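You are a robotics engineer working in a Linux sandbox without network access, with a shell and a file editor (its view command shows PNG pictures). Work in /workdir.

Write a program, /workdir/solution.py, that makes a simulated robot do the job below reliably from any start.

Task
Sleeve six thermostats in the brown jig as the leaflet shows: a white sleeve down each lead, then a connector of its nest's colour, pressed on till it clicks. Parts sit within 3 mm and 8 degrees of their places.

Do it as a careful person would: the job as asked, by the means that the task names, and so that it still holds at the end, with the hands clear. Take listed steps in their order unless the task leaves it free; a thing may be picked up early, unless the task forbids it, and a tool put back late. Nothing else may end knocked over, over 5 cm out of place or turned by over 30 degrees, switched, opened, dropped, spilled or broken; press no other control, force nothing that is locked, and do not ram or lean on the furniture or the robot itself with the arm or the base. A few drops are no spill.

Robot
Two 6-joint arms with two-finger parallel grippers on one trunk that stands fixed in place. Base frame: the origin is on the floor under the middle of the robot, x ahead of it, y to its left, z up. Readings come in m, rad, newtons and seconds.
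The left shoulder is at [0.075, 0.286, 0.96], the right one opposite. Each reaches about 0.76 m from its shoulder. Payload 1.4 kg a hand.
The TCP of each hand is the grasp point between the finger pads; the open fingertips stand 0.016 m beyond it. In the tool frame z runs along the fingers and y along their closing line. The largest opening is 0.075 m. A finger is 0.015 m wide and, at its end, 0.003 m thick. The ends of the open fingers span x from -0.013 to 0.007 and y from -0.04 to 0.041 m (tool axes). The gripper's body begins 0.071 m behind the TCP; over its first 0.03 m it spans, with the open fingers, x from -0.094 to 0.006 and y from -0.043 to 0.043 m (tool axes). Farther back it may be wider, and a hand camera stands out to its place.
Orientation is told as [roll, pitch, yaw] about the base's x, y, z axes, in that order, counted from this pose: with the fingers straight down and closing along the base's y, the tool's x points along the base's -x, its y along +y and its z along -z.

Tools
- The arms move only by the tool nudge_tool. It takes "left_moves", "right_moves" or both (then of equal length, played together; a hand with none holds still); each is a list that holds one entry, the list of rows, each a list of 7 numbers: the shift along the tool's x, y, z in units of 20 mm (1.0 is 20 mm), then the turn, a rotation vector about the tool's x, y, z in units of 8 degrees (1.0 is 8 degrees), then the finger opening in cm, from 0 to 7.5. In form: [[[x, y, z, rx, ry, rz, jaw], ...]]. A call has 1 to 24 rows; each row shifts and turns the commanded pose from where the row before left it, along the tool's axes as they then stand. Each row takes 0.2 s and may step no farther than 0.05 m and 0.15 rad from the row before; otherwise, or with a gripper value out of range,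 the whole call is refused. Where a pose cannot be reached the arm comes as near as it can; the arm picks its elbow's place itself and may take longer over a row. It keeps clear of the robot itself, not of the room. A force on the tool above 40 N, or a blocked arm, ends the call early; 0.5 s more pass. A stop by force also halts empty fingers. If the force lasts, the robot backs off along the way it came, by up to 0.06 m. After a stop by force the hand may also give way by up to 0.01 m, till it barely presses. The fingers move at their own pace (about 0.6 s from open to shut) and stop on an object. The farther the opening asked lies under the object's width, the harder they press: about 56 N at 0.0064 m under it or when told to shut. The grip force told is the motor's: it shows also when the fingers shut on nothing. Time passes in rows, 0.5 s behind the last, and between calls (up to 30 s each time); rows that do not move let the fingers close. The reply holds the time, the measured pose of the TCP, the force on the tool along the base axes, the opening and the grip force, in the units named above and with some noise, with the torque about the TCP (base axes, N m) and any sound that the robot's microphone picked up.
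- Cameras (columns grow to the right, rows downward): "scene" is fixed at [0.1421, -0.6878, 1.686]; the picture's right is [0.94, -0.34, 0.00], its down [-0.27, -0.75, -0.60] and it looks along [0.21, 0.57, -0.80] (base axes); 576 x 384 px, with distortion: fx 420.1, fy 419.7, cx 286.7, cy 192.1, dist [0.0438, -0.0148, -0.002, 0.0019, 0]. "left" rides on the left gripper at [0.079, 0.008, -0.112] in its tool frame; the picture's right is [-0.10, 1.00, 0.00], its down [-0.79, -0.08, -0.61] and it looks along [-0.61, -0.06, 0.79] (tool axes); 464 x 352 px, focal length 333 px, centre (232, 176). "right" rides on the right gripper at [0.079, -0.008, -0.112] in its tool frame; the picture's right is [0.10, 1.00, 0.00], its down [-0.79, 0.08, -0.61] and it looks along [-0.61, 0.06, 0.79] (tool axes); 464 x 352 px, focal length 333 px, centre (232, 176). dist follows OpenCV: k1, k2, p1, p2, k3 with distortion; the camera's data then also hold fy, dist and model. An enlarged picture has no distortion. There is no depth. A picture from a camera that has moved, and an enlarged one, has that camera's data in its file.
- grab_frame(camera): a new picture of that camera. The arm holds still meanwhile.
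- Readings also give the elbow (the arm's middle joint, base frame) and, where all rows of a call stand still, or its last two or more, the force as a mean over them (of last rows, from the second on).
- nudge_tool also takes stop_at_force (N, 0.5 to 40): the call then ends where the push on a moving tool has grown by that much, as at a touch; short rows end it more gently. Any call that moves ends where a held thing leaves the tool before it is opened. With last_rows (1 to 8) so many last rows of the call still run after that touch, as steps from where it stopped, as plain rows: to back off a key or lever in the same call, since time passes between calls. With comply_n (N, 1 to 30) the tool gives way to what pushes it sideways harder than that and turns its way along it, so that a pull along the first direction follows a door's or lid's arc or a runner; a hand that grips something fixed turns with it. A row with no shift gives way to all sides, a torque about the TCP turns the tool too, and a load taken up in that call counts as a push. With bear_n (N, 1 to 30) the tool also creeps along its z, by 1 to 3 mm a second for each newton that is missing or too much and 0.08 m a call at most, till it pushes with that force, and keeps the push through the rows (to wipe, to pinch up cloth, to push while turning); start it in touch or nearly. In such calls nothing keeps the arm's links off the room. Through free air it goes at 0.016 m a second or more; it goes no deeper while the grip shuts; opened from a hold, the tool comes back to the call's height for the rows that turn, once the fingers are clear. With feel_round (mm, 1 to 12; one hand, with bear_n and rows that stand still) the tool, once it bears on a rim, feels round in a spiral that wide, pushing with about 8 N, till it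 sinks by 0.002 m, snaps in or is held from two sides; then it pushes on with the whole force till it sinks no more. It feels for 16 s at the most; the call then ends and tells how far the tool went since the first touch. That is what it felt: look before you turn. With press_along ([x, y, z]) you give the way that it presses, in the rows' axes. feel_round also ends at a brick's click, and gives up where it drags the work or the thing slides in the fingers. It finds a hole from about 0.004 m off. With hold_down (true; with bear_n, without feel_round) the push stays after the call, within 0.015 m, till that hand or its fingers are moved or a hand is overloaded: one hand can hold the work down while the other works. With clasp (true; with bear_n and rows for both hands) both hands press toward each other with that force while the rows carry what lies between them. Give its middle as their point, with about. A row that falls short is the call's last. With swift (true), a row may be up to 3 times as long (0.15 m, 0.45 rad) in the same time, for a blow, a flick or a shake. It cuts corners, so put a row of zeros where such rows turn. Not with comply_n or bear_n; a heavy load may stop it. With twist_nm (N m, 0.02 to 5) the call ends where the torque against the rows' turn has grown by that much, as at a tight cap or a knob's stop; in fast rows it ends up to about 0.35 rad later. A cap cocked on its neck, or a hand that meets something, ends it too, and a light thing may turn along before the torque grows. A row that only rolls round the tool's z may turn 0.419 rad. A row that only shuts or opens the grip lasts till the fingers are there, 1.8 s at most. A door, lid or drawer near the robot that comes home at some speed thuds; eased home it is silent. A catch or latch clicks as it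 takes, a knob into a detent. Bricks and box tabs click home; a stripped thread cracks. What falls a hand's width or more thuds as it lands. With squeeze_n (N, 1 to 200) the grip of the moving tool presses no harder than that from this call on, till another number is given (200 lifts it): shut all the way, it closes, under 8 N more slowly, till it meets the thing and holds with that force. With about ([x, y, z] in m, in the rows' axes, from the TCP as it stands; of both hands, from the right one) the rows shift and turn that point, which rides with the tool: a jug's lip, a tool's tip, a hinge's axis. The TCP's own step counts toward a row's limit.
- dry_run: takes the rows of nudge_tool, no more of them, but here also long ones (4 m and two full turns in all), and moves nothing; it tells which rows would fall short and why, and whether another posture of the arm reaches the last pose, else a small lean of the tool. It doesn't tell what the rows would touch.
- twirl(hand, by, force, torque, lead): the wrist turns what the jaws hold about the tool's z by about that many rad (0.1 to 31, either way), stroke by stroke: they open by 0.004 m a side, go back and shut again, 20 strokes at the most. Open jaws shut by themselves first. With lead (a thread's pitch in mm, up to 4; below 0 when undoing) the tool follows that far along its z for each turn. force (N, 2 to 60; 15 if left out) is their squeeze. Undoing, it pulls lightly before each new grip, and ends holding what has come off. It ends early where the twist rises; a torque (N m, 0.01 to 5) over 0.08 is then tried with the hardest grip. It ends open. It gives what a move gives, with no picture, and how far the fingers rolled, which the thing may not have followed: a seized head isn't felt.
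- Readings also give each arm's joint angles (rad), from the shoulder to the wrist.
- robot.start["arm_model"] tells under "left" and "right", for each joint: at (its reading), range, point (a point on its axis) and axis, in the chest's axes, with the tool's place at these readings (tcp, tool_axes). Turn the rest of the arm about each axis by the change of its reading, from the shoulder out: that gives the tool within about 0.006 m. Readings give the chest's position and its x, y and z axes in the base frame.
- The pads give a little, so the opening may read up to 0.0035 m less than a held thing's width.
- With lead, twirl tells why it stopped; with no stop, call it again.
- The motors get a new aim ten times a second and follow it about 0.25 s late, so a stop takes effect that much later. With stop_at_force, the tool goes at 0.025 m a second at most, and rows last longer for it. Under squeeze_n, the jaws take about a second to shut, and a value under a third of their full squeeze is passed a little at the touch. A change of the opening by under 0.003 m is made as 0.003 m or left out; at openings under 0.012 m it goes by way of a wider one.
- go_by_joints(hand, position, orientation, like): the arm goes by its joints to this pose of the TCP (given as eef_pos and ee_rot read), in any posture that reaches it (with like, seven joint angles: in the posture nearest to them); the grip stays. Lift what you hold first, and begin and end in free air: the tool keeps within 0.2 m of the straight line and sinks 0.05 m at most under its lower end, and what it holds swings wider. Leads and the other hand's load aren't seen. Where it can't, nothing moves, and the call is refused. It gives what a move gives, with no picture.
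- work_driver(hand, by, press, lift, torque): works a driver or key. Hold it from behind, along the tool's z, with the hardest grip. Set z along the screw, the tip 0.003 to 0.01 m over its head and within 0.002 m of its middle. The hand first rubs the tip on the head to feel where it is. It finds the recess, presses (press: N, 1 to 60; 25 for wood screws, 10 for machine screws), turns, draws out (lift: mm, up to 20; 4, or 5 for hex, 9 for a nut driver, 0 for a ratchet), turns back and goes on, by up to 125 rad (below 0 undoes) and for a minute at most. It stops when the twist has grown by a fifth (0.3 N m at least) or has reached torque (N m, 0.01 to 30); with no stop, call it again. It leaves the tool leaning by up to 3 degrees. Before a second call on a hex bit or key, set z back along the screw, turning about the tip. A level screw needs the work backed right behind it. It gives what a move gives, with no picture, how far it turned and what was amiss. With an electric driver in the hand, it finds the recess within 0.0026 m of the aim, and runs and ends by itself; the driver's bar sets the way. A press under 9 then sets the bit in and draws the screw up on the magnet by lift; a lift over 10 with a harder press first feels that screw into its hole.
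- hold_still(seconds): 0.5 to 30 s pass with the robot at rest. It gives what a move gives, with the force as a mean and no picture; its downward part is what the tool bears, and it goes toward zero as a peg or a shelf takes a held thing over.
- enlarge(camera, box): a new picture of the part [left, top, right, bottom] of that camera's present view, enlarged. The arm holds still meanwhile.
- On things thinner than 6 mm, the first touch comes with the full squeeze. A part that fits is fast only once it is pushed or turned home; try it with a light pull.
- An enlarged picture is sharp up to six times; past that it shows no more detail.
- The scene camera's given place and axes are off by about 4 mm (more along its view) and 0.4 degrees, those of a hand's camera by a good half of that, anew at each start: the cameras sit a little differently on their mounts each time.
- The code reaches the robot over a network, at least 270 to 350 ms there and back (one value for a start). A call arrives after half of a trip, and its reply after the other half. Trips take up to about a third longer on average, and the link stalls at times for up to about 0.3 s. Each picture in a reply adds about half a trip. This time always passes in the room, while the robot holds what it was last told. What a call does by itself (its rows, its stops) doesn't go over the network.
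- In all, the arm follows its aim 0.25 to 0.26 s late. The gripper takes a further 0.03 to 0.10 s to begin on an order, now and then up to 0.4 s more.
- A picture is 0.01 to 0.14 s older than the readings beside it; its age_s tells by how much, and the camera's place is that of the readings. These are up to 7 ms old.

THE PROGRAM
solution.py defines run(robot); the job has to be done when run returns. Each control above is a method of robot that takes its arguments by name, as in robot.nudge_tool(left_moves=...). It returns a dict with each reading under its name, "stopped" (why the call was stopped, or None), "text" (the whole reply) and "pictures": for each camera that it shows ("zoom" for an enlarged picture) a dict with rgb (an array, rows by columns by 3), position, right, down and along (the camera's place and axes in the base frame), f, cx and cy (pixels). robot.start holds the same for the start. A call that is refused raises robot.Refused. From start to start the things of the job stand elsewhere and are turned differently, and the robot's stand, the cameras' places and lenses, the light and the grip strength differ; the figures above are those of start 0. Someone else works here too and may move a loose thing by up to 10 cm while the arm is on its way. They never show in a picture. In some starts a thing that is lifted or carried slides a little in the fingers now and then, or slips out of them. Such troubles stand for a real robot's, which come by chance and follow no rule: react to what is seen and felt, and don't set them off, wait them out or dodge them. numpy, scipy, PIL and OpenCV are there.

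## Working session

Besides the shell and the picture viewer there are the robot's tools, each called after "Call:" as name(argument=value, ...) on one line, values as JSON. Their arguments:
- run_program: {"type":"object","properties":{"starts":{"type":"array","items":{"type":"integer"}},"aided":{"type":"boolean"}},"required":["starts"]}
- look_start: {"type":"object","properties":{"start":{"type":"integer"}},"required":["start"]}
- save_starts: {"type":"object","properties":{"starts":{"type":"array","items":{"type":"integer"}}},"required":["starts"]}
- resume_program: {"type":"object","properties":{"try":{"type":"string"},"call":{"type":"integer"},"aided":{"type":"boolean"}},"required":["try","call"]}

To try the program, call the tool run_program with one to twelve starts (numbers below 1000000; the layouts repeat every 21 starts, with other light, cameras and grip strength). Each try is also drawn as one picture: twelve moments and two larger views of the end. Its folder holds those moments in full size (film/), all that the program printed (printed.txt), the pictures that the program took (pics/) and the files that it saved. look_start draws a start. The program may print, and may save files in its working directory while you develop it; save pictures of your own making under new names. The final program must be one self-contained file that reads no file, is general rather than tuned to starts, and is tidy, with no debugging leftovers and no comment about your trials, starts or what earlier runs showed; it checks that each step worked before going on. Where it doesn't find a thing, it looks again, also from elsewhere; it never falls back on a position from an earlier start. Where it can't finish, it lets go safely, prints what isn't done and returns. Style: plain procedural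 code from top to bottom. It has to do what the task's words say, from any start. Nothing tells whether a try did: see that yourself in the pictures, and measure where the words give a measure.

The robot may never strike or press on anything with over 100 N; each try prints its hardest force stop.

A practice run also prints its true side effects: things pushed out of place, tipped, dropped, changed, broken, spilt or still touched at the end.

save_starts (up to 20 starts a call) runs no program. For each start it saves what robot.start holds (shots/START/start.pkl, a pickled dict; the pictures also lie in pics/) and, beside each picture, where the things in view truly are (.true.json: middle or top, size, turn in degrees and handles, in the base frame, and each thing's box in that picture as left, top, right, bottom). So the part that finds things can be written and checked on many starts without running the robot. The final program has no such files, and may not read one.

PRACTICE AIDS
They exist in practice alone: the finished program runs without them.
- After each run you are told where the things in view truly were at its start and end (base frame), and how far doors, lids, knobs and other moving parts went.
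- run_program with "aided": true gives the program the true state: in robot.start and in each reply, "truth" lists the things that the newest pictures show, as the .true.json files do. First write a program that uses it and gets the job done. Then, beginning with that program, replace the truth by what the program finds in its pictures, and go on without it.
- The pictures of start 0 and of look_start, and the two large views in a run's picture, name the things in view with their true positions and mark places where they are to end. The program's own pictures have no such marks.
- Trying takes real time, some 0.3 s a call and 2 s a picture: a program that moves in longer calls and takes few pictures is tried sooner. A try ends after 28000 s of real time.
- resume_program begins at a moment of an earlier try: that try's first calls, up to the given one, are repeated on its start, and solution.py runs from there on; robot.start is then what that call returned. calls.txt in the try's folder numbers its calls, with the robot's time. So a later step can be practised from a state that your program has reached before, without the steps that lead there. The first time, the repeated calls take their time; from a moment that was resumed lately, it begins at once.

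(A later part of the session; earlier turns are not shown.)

View /workdir/pics/m0.png

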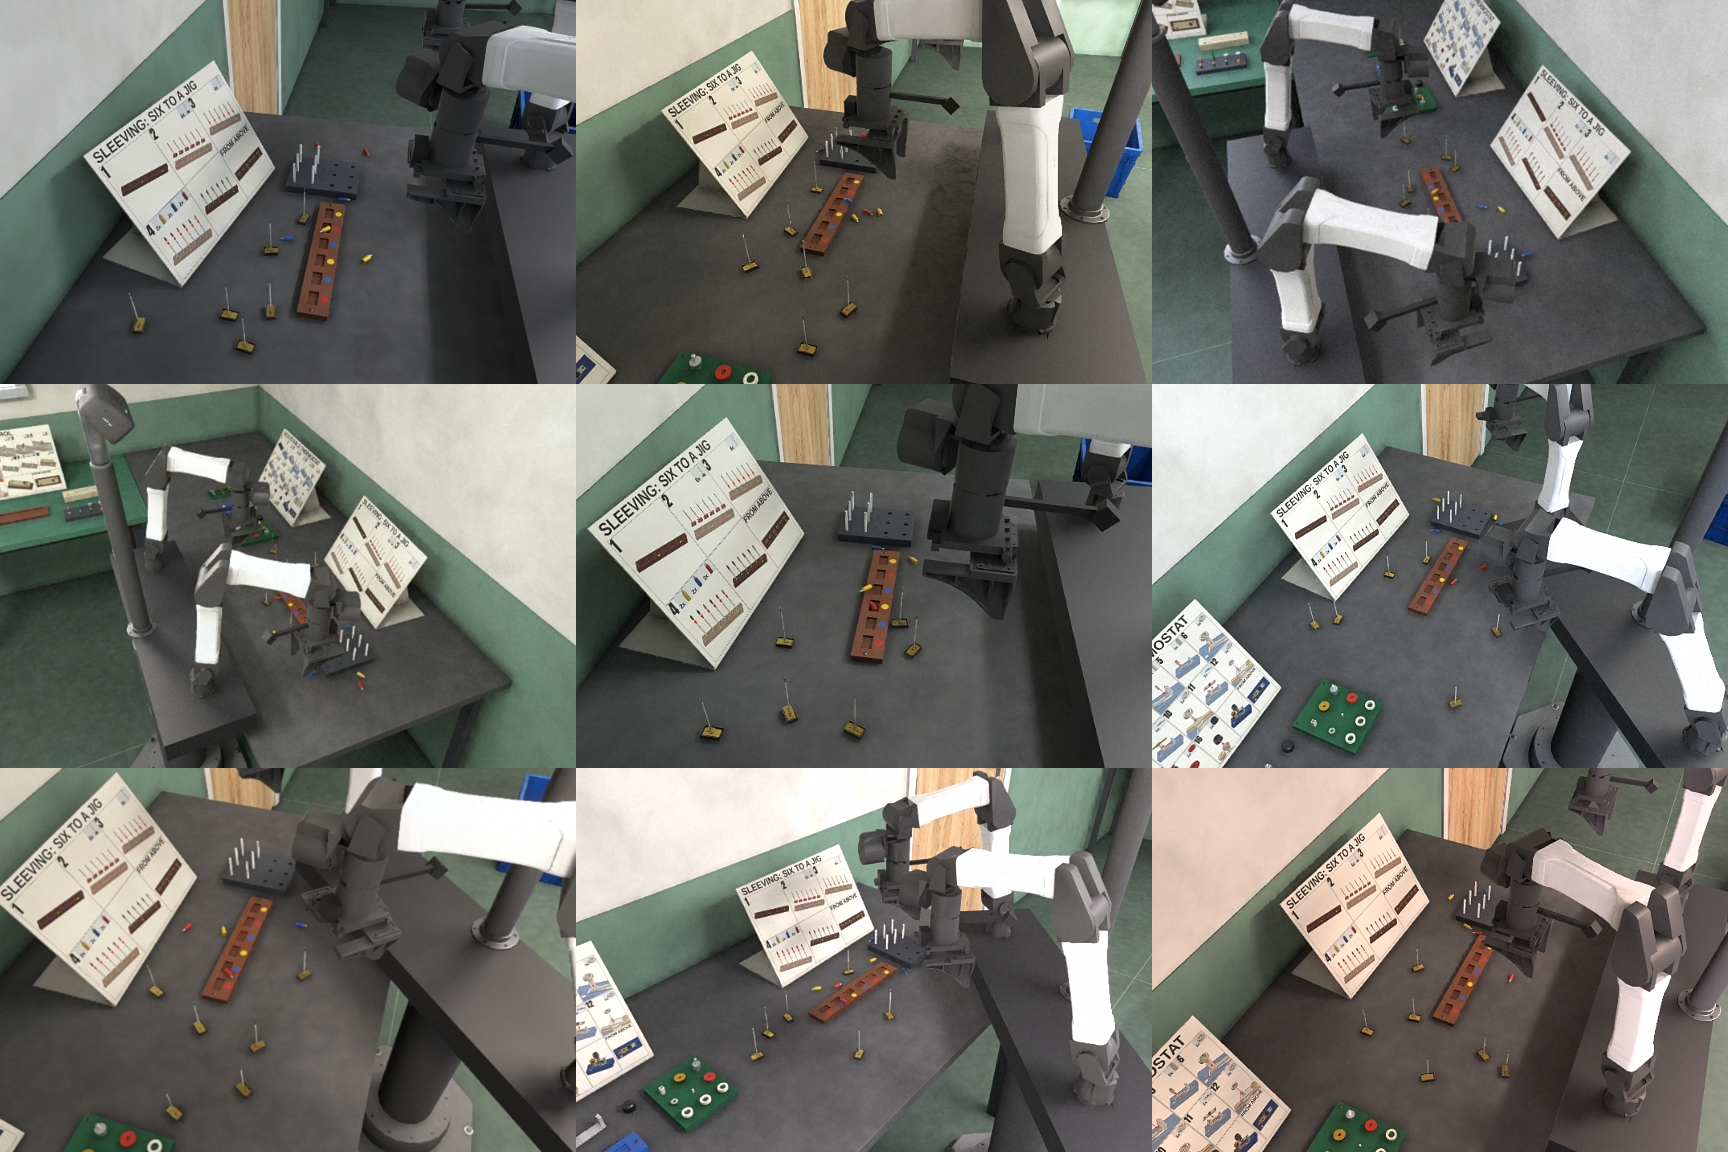

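View /workdir/pics/m1.png

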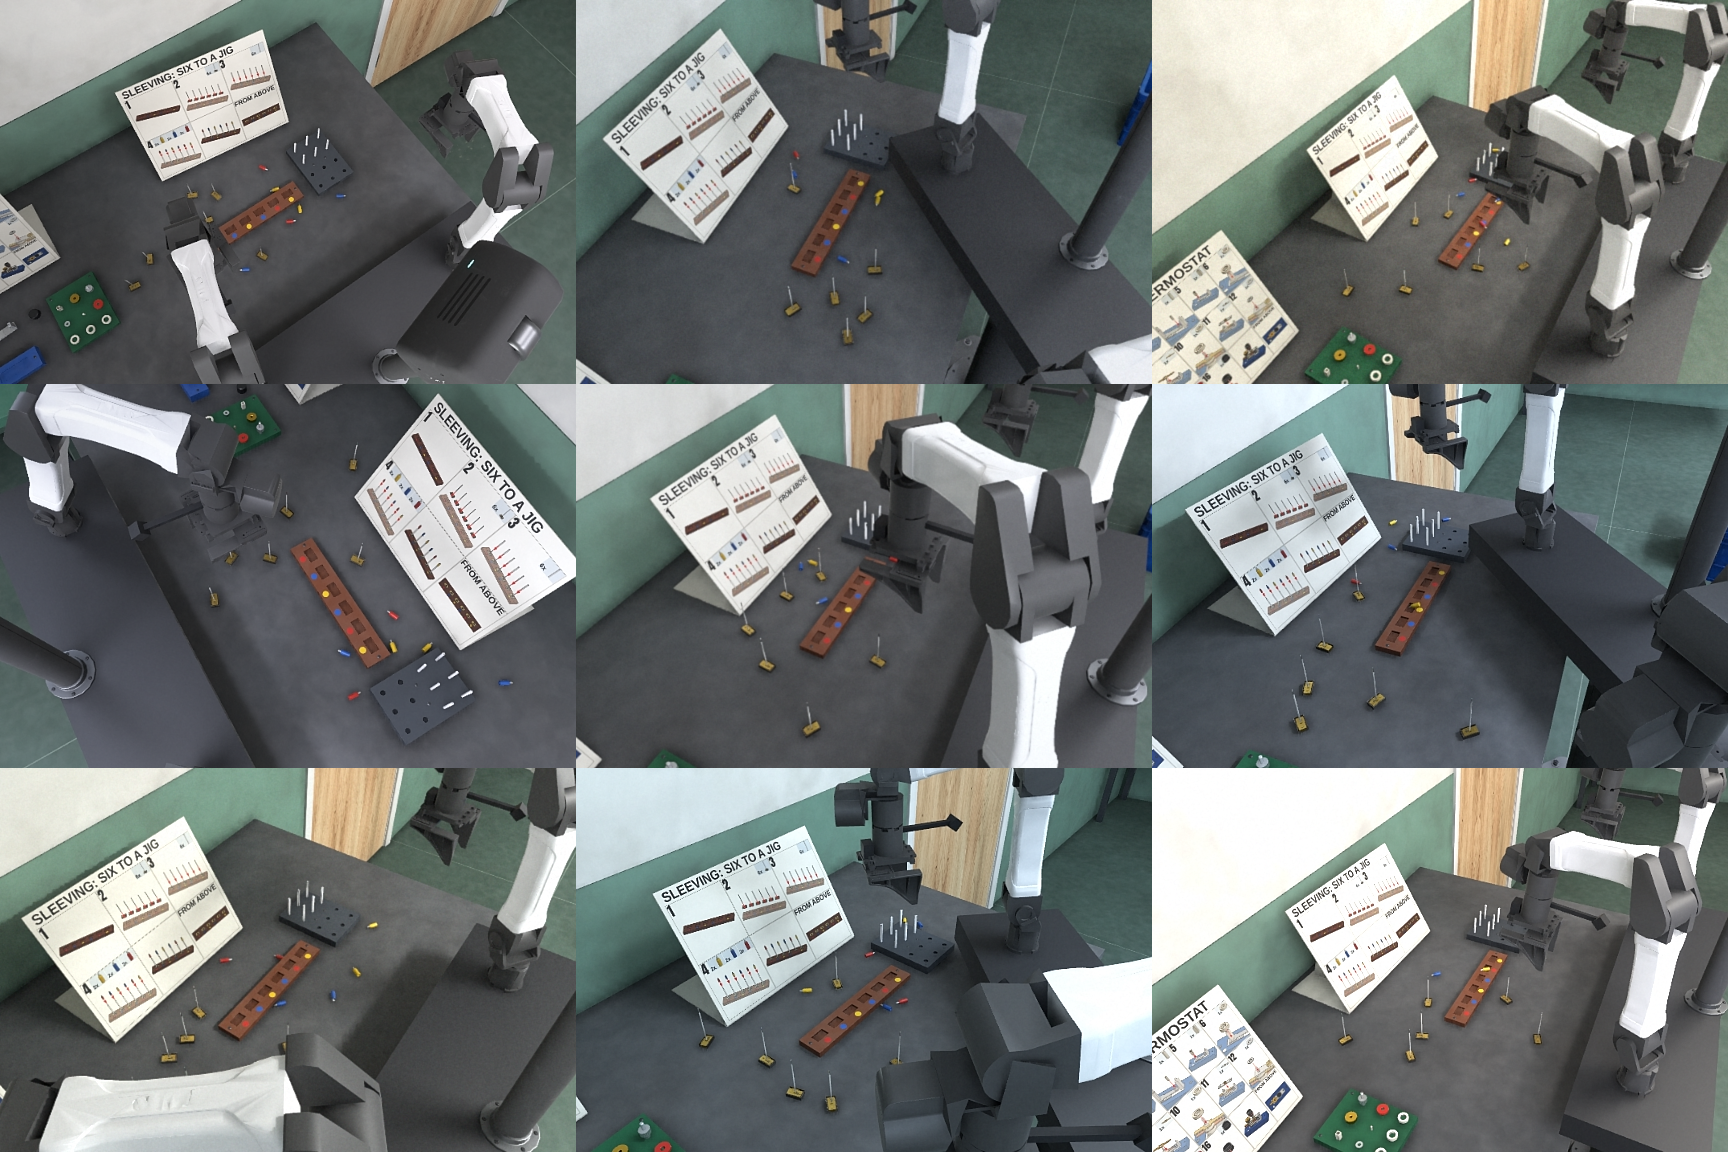

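```bash
cd /workdir; cat > solution.py <<'EOF'
def run(robot):
    for box in [[0,30,240,290],[10,120,130,220],[80,60,200,160],[10,170,150,280],[100,120,230,230],[130,40,230,130],[250,140,350,290],[250,100,350,170],[180,240,240,280],[180,305,240,345],[260,190,320,240],[260,150,320,190]]:
        r=robot.enlarge(camera='scene',box=box)
        print({k:(v.shape if k=='rgb' else v) for k,v in r['pictures']['zoom'].items()}, r['clock'] if 'clock' in r else r.keys())
    print(r['text'])
    print(robot.start.get('truth'))
    print(dir(robot))
EOF
```

```text
(no output)
```

Call:
run_program(starts=[5], aided=true)

```text
start 5: the program ran to its end; ended at 6 s after 12 calls; force stops 0; side effects: none; picture: runs/003_start5/film.png
truly, at the start (base frame, m): stiff-lead thermostat middle [0.478, 0.196, 0.787], turned 160.0 degrees; short sleeve middle [0.537, -0.313, 0.777], turned -90.0 degrees; stiff-lead thermostat middle [0.632, 0.037, 0.787], turned 178.0 degrees; short sleeve middle [0.537, -0.355, 0.777], turned -90.0 degrees; stiff-lead thermostat middle [0.585, 0.182, 0.787], turned 124.0 degrees; short sleeve middle [0.537, -0.397, 0.777], turned -90.0 degrees; stiff-lead thermostat middle [0.432, -0.044, 0.787], turned -168.0 degrees; short sleeve middle [0.581, -0.313, 0.777], turned -90.0 degrees; stiff-lead thermostat middle [0.692, 0.234, 0.787], turned -1.0 degrees; short sleeve middle [0.581, -0.355, 0.777], turned -90.0 degrees; stiff-lead thermostat middle [0.402, 0.019, 0.787], turned -120.0 degrees; short sleeve middle [0.581, -0.397, 0.777], turned -90.0 degrees; red connector middle [0.486, -0.074, 0.753], turned -153.0 degrees; blue connector middle [0.369, -0.328, 0.745], turned 162.0 degrees; yellow connector middle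 [0.508, -0.117, 0.759], turned 48.0 degrees; blue connector middle [0.503, -0.274, 0.745], turned 178.0 degrees
truly, at the end (base frame, m): stiff-lead thermostat middle [0.478, 0.196, 0.787], turned 160.0 degrees; short sleeve middle [0.537, -0.313, 0.777], turned -90.0 degrees; stiff-lead thermostat middle [0.632, 0.037, 0.787], turned 178.0 degrees; short sleeve middle [0.537, -0.355, 0.777], turned -90.0 degrees; stiff-lead thermostat middle [0.585, 0.182, 0.787], turned 124.0 degrees; short sleeve middle [0.537, -0.397, 0.777], turned -90.0 degrees; stiff-lead thermostat middle [0.432, -0.044, 0.787], turned -168.0 degrees; short sleeve middle [0.581, -0.313, 0.777], turned -90.0 degrees; stiff-lead thermostat middle [0.692, 0.234, 0.787], turned -1.0 degrees; short sleeve middle [0.581, -0.355, 0.777], turned -90.0 degrees; stiff-lead thermostat middle [0.402, 0.019, 0.787], turned -120.0 degrees; short sleeve middle [0.581, -0.397, 0.777], turned -90.0 degrees; red connector middle [0.486, -0.074, 0.753], turned -153.0 degrees; blue connector middle [0.369, -0.328, 0.745], turned 162.0 degrees; yellow connector middle [0.508, -0.117, 0.759], turned 48.0 degrees; blue connector middle [0.503, -0.274, 0.745], turned 178.0 degrees
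'size': [0.03, 0.018, 0.094], 'yaw': 178.0, 'tilt': 0, 'foot_top_z': [0.74, 0.834]}, {'name': 'short sleeve', 'centre': [0.537, -0.355, 0.777], 'size': [0.005, 0.004, 0.066], 'yaw': -90.0, 'tilt': 0, 'foot_top_z': [0.744, 0.81]}, {'name': 'stiff-lead thermostat', 'centre': [0.585, 0.182, 0.787], 'size': [0.03, 0.018, 0.094], 'yaw': 124.0, 'tilt': 0, 'foot_top_z': [0.74, 0.834]}, {'name': 'short sleeve', 'centre': [0.537, -0.397, 0.777], 'size': [0.005, 0.004, 0.066], 'yaw': -90.0, 'tilt': 0, 'foot_top_z': [0.744, 0.81]}, {'name': 'stiff-lead thermostat', 'centre': [0.432, -0.044, 0.787], 'size': [0.03, 0.018, 0.094], 'yaw': -168.0, 'tilt': 0, 'foot_top_z': [0.74, 0.834]}, {'name': 'short sleeve', 'centre': [0.581, -0.313, 0.777], 'size': [0.005, 0.004, 0.066], 'yaw': -90.0, 'tilt': 0, 'foot_top_z': [0.744, 0.81]}, {'name': 'stiff-lead thermostat', 'centre': [0.692, 0.234, 0.787], 'size': [0.03, 0.018, 0.094], 'yaw': -1.0, 'tilt': 0, 'foot_top_z': [0.74, 0.834]}, {'name': 'short sleeve', 'centre': [0.581, -0.355, 0.777], 'size': [0.005, 0.004, 0.066], 'yaw': -90.0, 'tilt': 0, 'foot_top_z': [0.744, 0.81]}, {'name': 'stiff-lead thermostat', 'centre': [0.402, 0.019, 0.787], 'size': [0.03, 0.018, 0.094], 'yaw': -120.0, 'tilt': 0, 'foot_top_z': [0.74, 0.834]}, {'name': 'short sleeve', 'centre': [0.581, -0.397, 0.777], 'size': [0.005, 0.004, 0.066], 'yaw': -90.0, 'tilt': 0, 'foot_top_z': [0.744, 0.81]}, {'name': 'red connector', 'centre': [0.486, -0.074, 0.753], 'size': [0.009, 0.009, 0.026], 'yaw': -153.0, 'tilt': 90, 'foot_top_z': [0.748, 0.759]}, {'name': 'blue connector', 'centre': [0.369, -0.328, 0.745], 'size': [0.009, 0.009, 0.026], 'yaw': 162.0, 'tilt': 90, 'foot_top_z': [0.74, 0.749]}, {'name': 'yellow connector', 'centre': [0.508, -0.117, 0.759], 'size': [0.009, 0.009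, 0.026], 'yaw': 48.0, 'tilt': 90, 'foot_top_z': [0.754, 0.763]}, {'name': 'blue connector', 'centre': [0.503, -0.274, 0.745], 'size': [0.009, 0.009, 0.026], 'yaw': 178.0, 'tilt': 90, 'foot_top_z': [0.74, 0.749]}]
['Refused', '__class__', '__copy__', '__deepcopy__', '__delattr__', '__dict__', '__dir__', '__doc__', '__eq__', '__firstlineno__', '__format__', '__ge__', '__getattr__', '__getattribute__', '__getstate__', '__gt__', '__hash__', '__init__', '__init_subclass__', '__le__', '__lt__', '__module__', '__ne__', '__new__', '__reduce__', '__reduce_ex__', '__repr__', '__setattr__', '__sizeof__', '__static_attributes__', '__str__', '__subclasshook__', '__weakref__', '_answer', '_n', 'start']
```

```bash
cd /workdir; ls -R runs/003_start5; head -c 3000 runs/003_start5/printed.txt; cat runs/003_start5/calls.txt
```

```text
runs/003_start5:
calls.txt
film
film.png
pics
printed.txt
solution.py

runs/003_start5/film:
00_0s.png
01_0s.png
02_0s.png
03_5s.png
04_5s.png
05_5s.png
06_5s.png
07_5s.png
08_5s.png
09_6s.png
10_6s.png
11_6s.png

runs/003_start5/pics:
000_left.json
000_left.png
000_right.json
000_right.png
000_scene.json
000_scene.png
001_zoom.json
001_zoom.png
002_zoom.json
002_zoom.png
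003_zoom.json
003_zoom.png
004_zoom.json
004_zoom.png
005_zoom.json
005_zoom.png
006_zoom.json
006_zoom.png
007_zoom.json
007_zoom.png
008_zoom.json
008_zoom.png
009_zoom.json
009_zoom.png
010_zoom.json
010_zoom.png
011_zoom.json
011_zoom.png
013_zoom.json
013_zoom.png
{'position': array([0.3971, 0.6381, 1.4308]), 'right': array([-0.9891, -0.1475,  0.    ]), 'down': array([-0.0948,  0.6356, -0.7662]), 'along': array([ 0.113 , -0.7578, -0.6426]), 'f': 752.9, 'cx': 427.3, 'cy': 238.8, 'age_s': 0.105, 'rgb': (384, 576, 3)} dict_keys(['stopped', 'text', '1.48 times; it has an f, cx and cy of its own', 'truth', 'pictures'])
{'position': array([0.3971, 0.6381, 1.4308]), 'right': array([-0.9891, -0.1475,  0.    ]), 'down': array([-0.0948,  0.6356, -0.7662]), 'along': array([ 0.113 , -0.7578, -0.6426]), 'f': 1957.1, 'cx': 1111.2, 'cy': 276.1, 'age_s': 0.083, 'rgb': (384, 576, 3)} dict_keys(['stopped', 'text', '3.85 times; it has an f, cx and cy of its own', 'truth', 'pictures'])
{'position': array([0.3971, 0.6381, 1.4308]), 'right': array([-0.9891, -0.1475,  0.    ]), 'down': array([-0.0948,  0.6356, -0.7662]), 'along': array([ 0.113 , -0.7578, -0.6426]), 'f': 1957.1, 'cx': 850.5, 'cy': 506.5, 'age_s': 0.072, 'rgb': (384, 576, 3)} dict_keys(['stopped', 'text', '3.85 times; it has an f, cx and cy of its own', 'truth', 'pictures'])
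{'position': array([0.3971, 0.6381, 1.4308]), 'right': array([-0.9891, -0.1475,  0.    ]), 'down': array([-0.0948,  0.6356, -0.7662]), 'along': array([ 0.113 , -0.7578, -0.6426]), 'f': 1777.1, 'cx': 1006.5, 'cy': 76.7, 'age_s': 0.098, 'rgb': (384, 576, 3)} dict_keys(['stopped', 'text', '3.50 times; it has an f, cx and cy of its own', 'truth', 'pictures'])
{'position': array([0.3971, 0.6381, 1.4308]), 'right': array([-0.9891, -0.1475,  0.    ]), 'down': array([-0.0948,  0.6356, -0.7662]), 'along': array([ 0.113 , -0.7578, -0.6426]), 'f': 1773.3, 'cx': 711.5, 'cy': 251.3, 'age_s': 0.077, 'rgb': (384, 576, 3)} dict_keys(['stopped', 'text', '3.49 times; it has an f, cx and cy of its own', 'truth', 'pictures'])
{'position': array([0.3971, 0.6381, 1.4308]), 'right': array([-0.9891, -0.1475,  0.    ]), 'down': array([-0.0948,  0.6356, -0.7662]), 'along': array([ 0.113 , -0.7578, -0.6426]), 'f': 2177.7, 'cx': 743.7, 'cy': 648.7, 'age_s': 0.112, 'rgb': (384, 576, 3)} dict_keys(['stopped', 'text', '4.29 times; it has an f, cx and cy of its own', 'truth', 'pictures'])
{'position': array([0.3971, 0.6381, 1.4308]), 'right': array([-0.9891, -0.1475,  0.    ]), 'down': array([-0.0948,  0.6356, -0.7662]), 'along': array([ 0.113 , -0.7578, -0.6426]), 'f': 1300.6, 'cx': 254.0, 'cy': 133.3, 'age_s': 0.071, 'rgb': (384, 576, 3)} dict_keys(['stopped', 'text', '2.56 times; it has an f, cx and cy of its own', 'truth', 'pictures'])
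{'position': array([0.3971, 0.6381, 1.4308]), 'right': array([-0.9891, -0.1475,  0.    ]), 'down': array([-0.0948,  0.6356, -0.7662]), 'along': array([ 0.113 , -0.7578, -0.6426]), 'f': 2792.1, 'cx': 215.0, 'cy': 505.0, 'age_s': 0.106, 'rgb': (384, 576, 3)} dict_keys(['stopped', 'text', '5.50 times; it has an f, cx and cy of its own', 'truth', 'pictures'])
{'position': array([0.3971, 0.6381, 1.4308]), 'right': array([-0.9891, -0.1475,  0.    ]), 'down': array([-0.0948,  0.6356, -0.7662]), '1 0.2 s enlarge
2 0.7 s enlarge
3 1.2 s enlarge
4 1.7 s enlarge
5 2.2 s enlarge
6 2.7 s enlarge
7 3.2 s enlarge
8 3.7 s enlarge
9 4.2 s enlarge
10 4.7 s enlarge
11 5.2 s enlarge
12 5.7 s enlarge
```

```bash
cd /workdir; cat > mont.py <<'EOF'
import sys
from PIL import Image, ImageDraw
def mont(files,out,cols=3,scale=1.0,label=True):
    ims=[Image.open(f).convert('RGB') for f in files]
    w=int(max(i.width for i in ims)*scale);h=int(max(i.height for i in ims)*scale)
    W=Image.new('RGB',(w*min(cols,len(ims)),h*((len(ims)+cols-1)//cols)))
    for k,i in enumerate(ims):
        i=i.resize((int(i.width*scale),int(i.height*scale)),Image.LANCZOS)
        if label: ImageDraw.Draw(i).text((3,3),files[k].split('/')[-1],fill=(255,255,0))
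        W.paste(i,(w*(k%cols),h*(k//cols)))
    W.save(out)
if __name__=='__main__':
    mont(sys.argv[4:],sys.argv[1],int(sys.argv[2]),float(sys.argv[3]))
EOF
python3 mont.py pics/a.png 3 1 runs/003_start5/pics/00[1-6]_zoom.png; python3 mont.py pics/b.png 3 1 runs/003_start5/pics/00[7-9]_zoom.png runs/003_start5/pics/01*_zoom.png
```

```text
(no output)
```

View /workdir/pics/a.png

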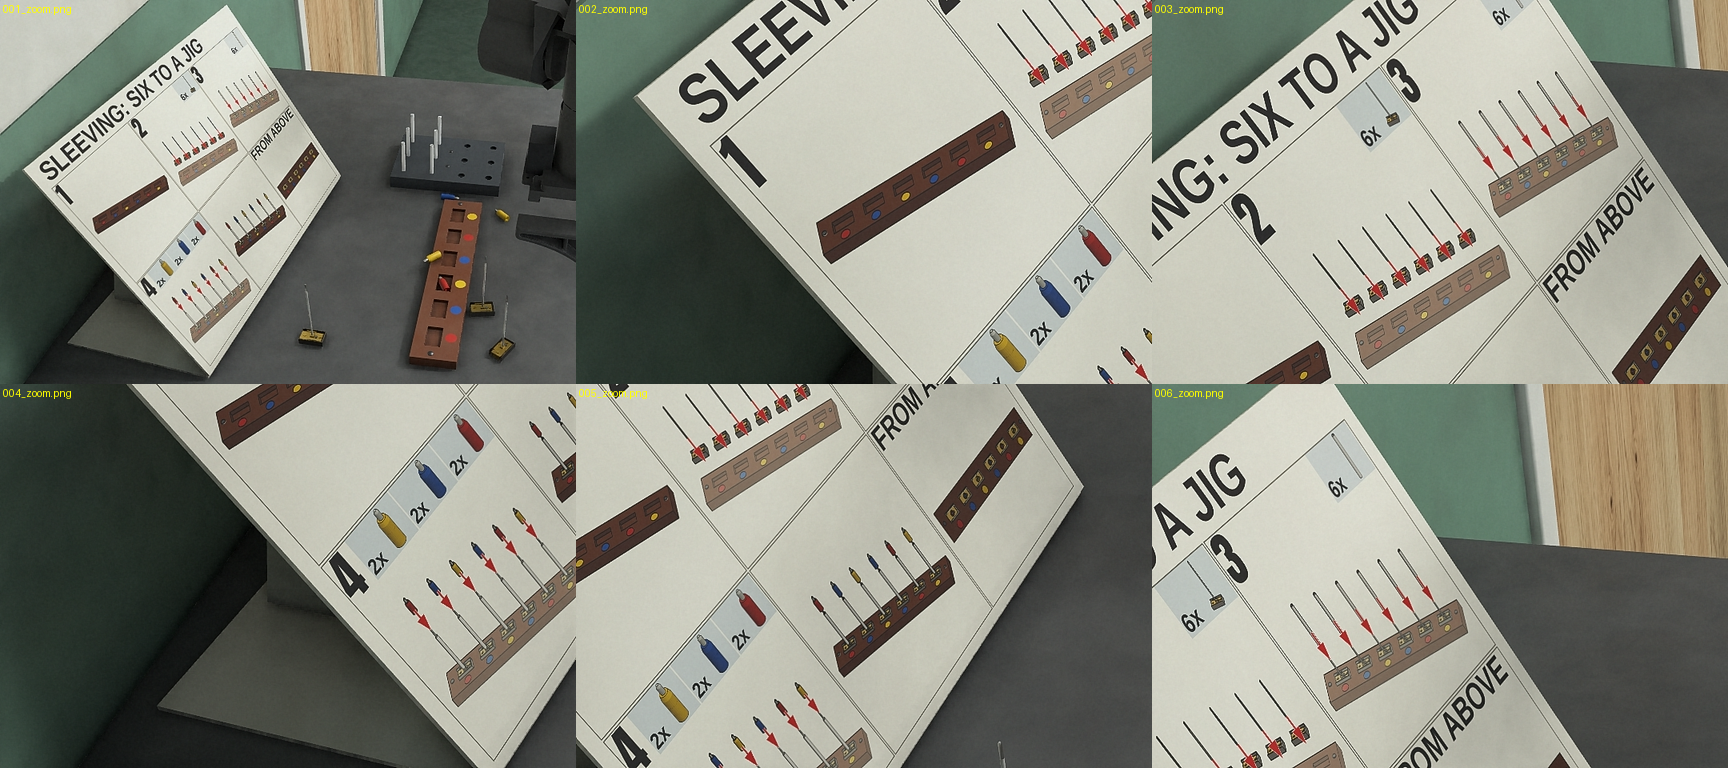

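View /workdir/pics/b.png

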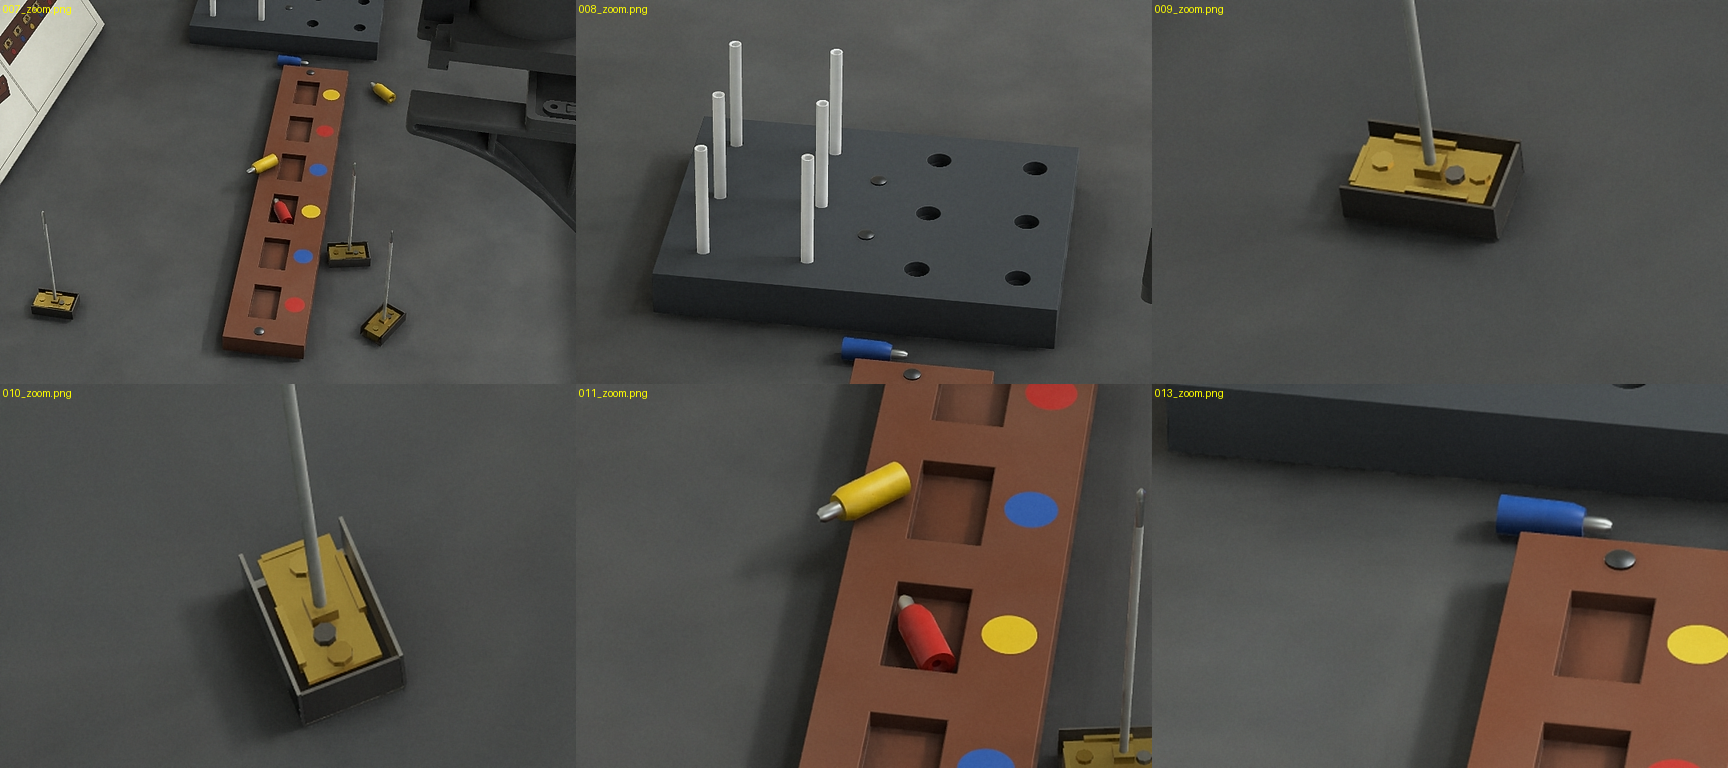

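View /workdir/runs/003_start5/film.png

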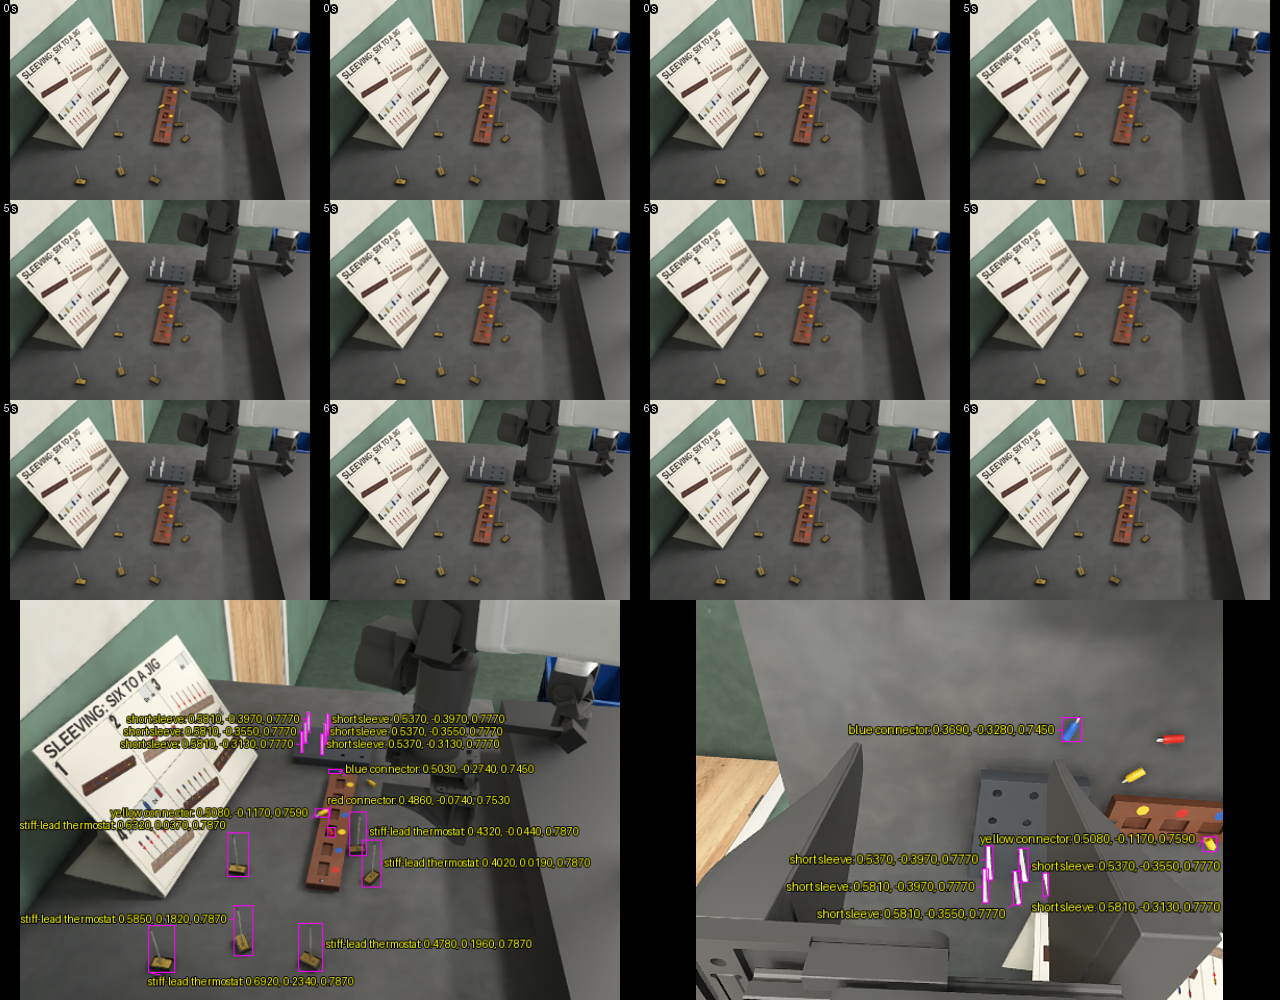

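```bash
cd /workdir; cat > base.py <<'EOF'
import numpy as np, pickle, time
from scipy.spatial.transform import Rotation as Rot
R0=np.diag([-1.,1,-1])
def rot_of(e): return Rot.from_euler('xyz',e).as_matrix()@R0
def rpy_of(R): return Rot.from_matrix(R@R0).as_euler('xyz')
def rv(v): return Rot.from_rotvec(v).as_matrix()
def logr(R): return Rot.from_matrix(R).as_rotvec()
def Rd(r,p,y): return rot_of(np.radians([r,p,y]))
class Arm:
    def __init__(s,robot,side):
        s.robot=robot;s.side=side;s.read(robot.start);s.cp=s.p.copy();s.cR=s.R.copy();s.jaw=7.5
    def read(s,r):
        s.r=r;s.p=np.array(r[s.side+'_eef_pos']);s.R=rot_of(r[s.side+'_ee_rot']);s.q=np.array(r[s.side+'_joint angles']);s.f=np.array(r[s.side+'_contact_force']);s.open=r[s.side+'_opening']
    def rows(s,p,R,n):
        out=[];w=logr(s.cR.T@R)/n;d=(np.array(p)-s.cp)/n;Rc=s.cR.copy()
        for i in range(n):
            out.append([*(Rc.T@d/0.02),*(w/np.radians(8)),s.jaw]);Rc=Rc@rv(w)
        return out
    def go(s,p,R=None,jaw=None,step=0.02,still=0,**kw):
        if R is None:R=s.cR
        if jaw is not None:s.jaw=jaw
        n=int(max(1,np.ceil(np.linalg.norm(np.array(p)-s.cp)/step),np.ceil(np.linalg.norm(logr(s.cR.T@R))/0.12)))
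        rows=s.rows(p,R,n)+[[0,0,0,0,0,0,s.jaw]]*still
        for i in range(0,len(rows),24):
            r=s.robot.nudge_tool(**{s.side+'_moves':[[[float(x) for x in row] for row in rows[i:i+24]]]},**kw)
        s.cp=np.array(p,float);s.cR=R;s.read(r);return r
    def show(s,tag=''):
        print(tag,'t',s.r['clock'],'cmd',np.round(s.cp*1e3,1),'err',np.round((s.p-s.cp)*1e3,1),'rot',np.round(np.degrees(logr(s.R@s.cR.T)),2),'q',s.q,'f',s.f,'op',s.open,s.r['stopped'])
EOF
cat base.py > solution.py; cat >> solution.py <<'EOF'
def run(robot):
    np.set_printoptions(linewidth=200,suppress=True)
    a=Arm(robot,'right')
    t=time.time()
    r=a.go([0.45,-0.2,0.92],Rd(0,0,0));a.show('go');print(r['text']);print(r.keys(),time.time()-t)
    for i in range(2):
        r=robot.hold_still(seconds=1);a.read(r);a.show('hold')
    print(r['text'])
    for ax in range(3):
        for sg in (1,-1):
            for i in range(8):
                d=np.zeros(3);d[ax]=sg*0.001
                a.go(a.cp+d);a.show(f'ax{ax}')
    print(time.time()-t)
    r=robot.grab_frame(camera='right');print(r['text']);print(r.keys())
    r=robot.dry_run(right_moves=[[[0,0,0,0,10,0,7.5],[-20,0,0,0,0,0,7.5]]]);print(r['text']);print(r.keys())
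    r=robot.go_by_joints(hand='right',position=[0.45,-0.2,0.95],orientation=[0,0,0.5]);print(r['text']);print(r.keys())
    print(time.time()-t)
EOF
```

```text
(no output)
```

Call:
run_program(starts=[5])

```text
start 5: the program ran to its end; ended at 60 s after 54 calls; force stops 0; side effects: none; picture: runs/004_start5/film.png
truly, at the start (base frame, m): stiff-lead thermostat middle [0.478, 0.196, 0.787], turned 160.0 degrees; short sleeve middle [0.537, -0.313, 0.777], turned -90.0 degrees; stiff-lead thermostat middle [0.632, 0.037, 0.787], turned 178.0 degrees; short sleeve middle [0.537, -0.355, 0.777], turned -90.0 degrees; stiff-lead thermostat middle [0.585, 0.182, 0.787], turned 124.0 degrees; short sleeve middle [0.537, -0.397, 0.777], turned -90.0 degrees; stiff-lead thermostat middle [0.432, -0.044, 0.787], turned -168.0 degrees; short sleeve middle [0.581, -0.313, 0.777], turned -90.0 degrees; stiff-lead thermostat middle [0.692, 0.234, 0.787], turned -1.0 degrees; short sleeve middle [0.581, -0.355, 0.777], turned -90.0 degrees; stiff-lead thermostat middle [0.402, 0.019, 0.787], turned -120.0 degrees; short sleeve middle [0.581, -0.397, 0.777], turned -90.0 degrees; red connector middle [0.486, -0.074, 0.753], turned -153.0 degrees; blue connector middle [0.369, -0.328, 0.745], turned 162.0 degrees; yellow connector middle [0.508, -0.117, 0.759], turned 48.0 degrees; blue connector middle [0.503, -0.274, 0.745], turned 178.0 degrees
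truly, at the end (base frame, m): stiff-lead thermostat middle [0.478, 0.196, 0.787], turned 160.0 degrees; short sleeve middle [0.537, -0.313, 0.777], turned -90.0 degrees; stiff-lead thermostat middle [0.632, 0.037, 0.787], turned 178.0 degrees; short sleeve middle [0.537, -0.355, 0.777], turned -90.0 degrees; stiff-lead thermostat middle [0.585, 0.182, 0.787], turned 124.0 degrees; short sleeve middle [0.537, -0.397, 0.777], turned -90.0 degrees; stiff-lead thermostat middle [0.432, -0.044, 0.787], turned -168.0 degrees; short sleeve middle [0.581, -0.313, 0.777], turned -90.0 degrees; stiff-lead thermostat middle [0.692, 0.234, 0.787], turned -1.0 degrees; short sleeve middle [0.581, -0.355, 0.777], turned -90.0 degrees; stiff-lead thermostat middle [0.402, 0.019, 0.787], turned -120.0 degrees; short sleeve middle [0.581, -0.397, 0.777], turned -90.0 degrees; red connector middle [0.486, -0.074, 0.753], turned -153.0 degrees; yellow connector middle [0.508, -0.117, 0.759], turned 48.0 degrees; blue connector middle [0.503, -0.274, 0.745], turned 178.0 degrees; yellow connector middle [0.423, -0.244, 0.745], turned -45.0 degrees
6.] err [-0.5  0.2 -1.1] rot [ 0.23  0.23 -0.29] q [0.225 0.716 0.    1.07  1.358 1.566 0.23 ] f [6.  2.  0.9] op 0.0749 None
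ax2 t 52.8 cmd [ 450. -200.  925.] err [-0.4  0.7 -0.3] rot [ 0.23  0.23 -0.17] q [0.227 0.717 0.    1.07  1.358 1.566 0.23 ] f [1.  0.  0.5] op 0.0749 None
ax2 t 53.8 cmd [ 450. -200.  924.] err [-1.5  0.1 -1.1] rot [ 0.23  0.4  -0.23] q [0.225 0.716 0.    1.082 1.351 1.566 0.23 ] f [6.2 1.7 0.8] op 0.0749 None
ax2 t 54.9 cmd [ 450. -200.  923.] err [-1.5  0.1 -0.1] rot [ 0.23  0.4  -0.23] q [0.225 0.716 0.    1.082 1.351 1.566 0.23 ] f [4.8 0.8 1.5] op 0.0749 None
ax2 t 55.9 cmd [ 450. -200.  922.] err [-1.5  0.2 -0.5] rot [ 0.23  0.4  -0.23] q [0.225 0.716 0.    1.087 1.346 1.566 0.229] f [5.6 1.2 0.3] op 0.0749 None
ax2 t 57.0 cmd [ 450. -200.  921.] err [-1.4 -0.3 -0.3] rot [ 0.23  0.4  -0.23] q [0.225 0.716 0.    1.091 1.342 1.566 0.229] f [4.9 1.2 0.4] op 0.0749 None
ax2 t 58.0 cmd [ 450. -200.  920.] err [-1.   0.2  0.8] rot [ 0.23  0.34 -0.17] q [0.225 0.716 0.    1.087 1.342 1.566 0.229] f [-2.8 -0.6 -1.1] op 0.0749 None
23.18050479888916
taken
dict_keys(['stopped', 'text', 'taken', 'pictures'])
right hand would fall short: row 1, 2 (row 1: joint 4 at its end (1 is at the shoulder); short by 0.002 m and 1.274 rad; no clear posture reaches the last pose from here)
dict_keys(['stopped', 'text', 'right hand would fall short', 'pictures'])
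clock: 60.1
left_eef_pos: [0.3032, 0.1391, 1.0109]
left_ee_rot: [-0.009, -0.002, -0.004]
left_contact_force: [0.2, -1.1, 0.0]
left_torque: [0.01, -0.01, 0.01]
left_opening: 0.0749
left_gripper_force: 0.0
left_joint angles: [0.508, 0.222, 0.0, 1.456, 1.459, 1.564, 0.504]
left_elbow: [0.1279, 0.2619, 1.2178]
right_eef_pos: [0.4505, -0.1991, 0.9502]
right_ee_rot: [0.0, -0.005, 0.49]
right_contact_force: [2.0, 1.1, 0.9]
right_torque: [0.02, 0.01, -0.04]
right_opening: 0.0749
right_gripper_force: 0.1
right_joint angles: [0.276, 0.724, 0.0, 0.956, 1.456, 1.569, -0.215]
right_elbow: [0.2469, -0.2471, 1.158]
chest position: [-0.0001, -0.0001, 0.9599]
chest axes: [[1.0, 0.0, 0.0], [0.0, 1.0, 0.0], [0.0, 0.0, 1.0]]
dict_keys(['stopped', 'text', 'clock', 'left_eef_pos', 'left_ee_rot', 'left_contact_force', 'left_torque', 'left_opening', 'left_gripper_force', 'left_joint angles', 'left_elbow', 'right_eef_pos', 'right_ee_rot', 'right_contact_force', 'right_torque', 'right_opening', 'right_gripper_force', 'right_joint angles', 'right_elbow', 'chest position', 'chest axes', 'pictures'])
24.470746755599976
```

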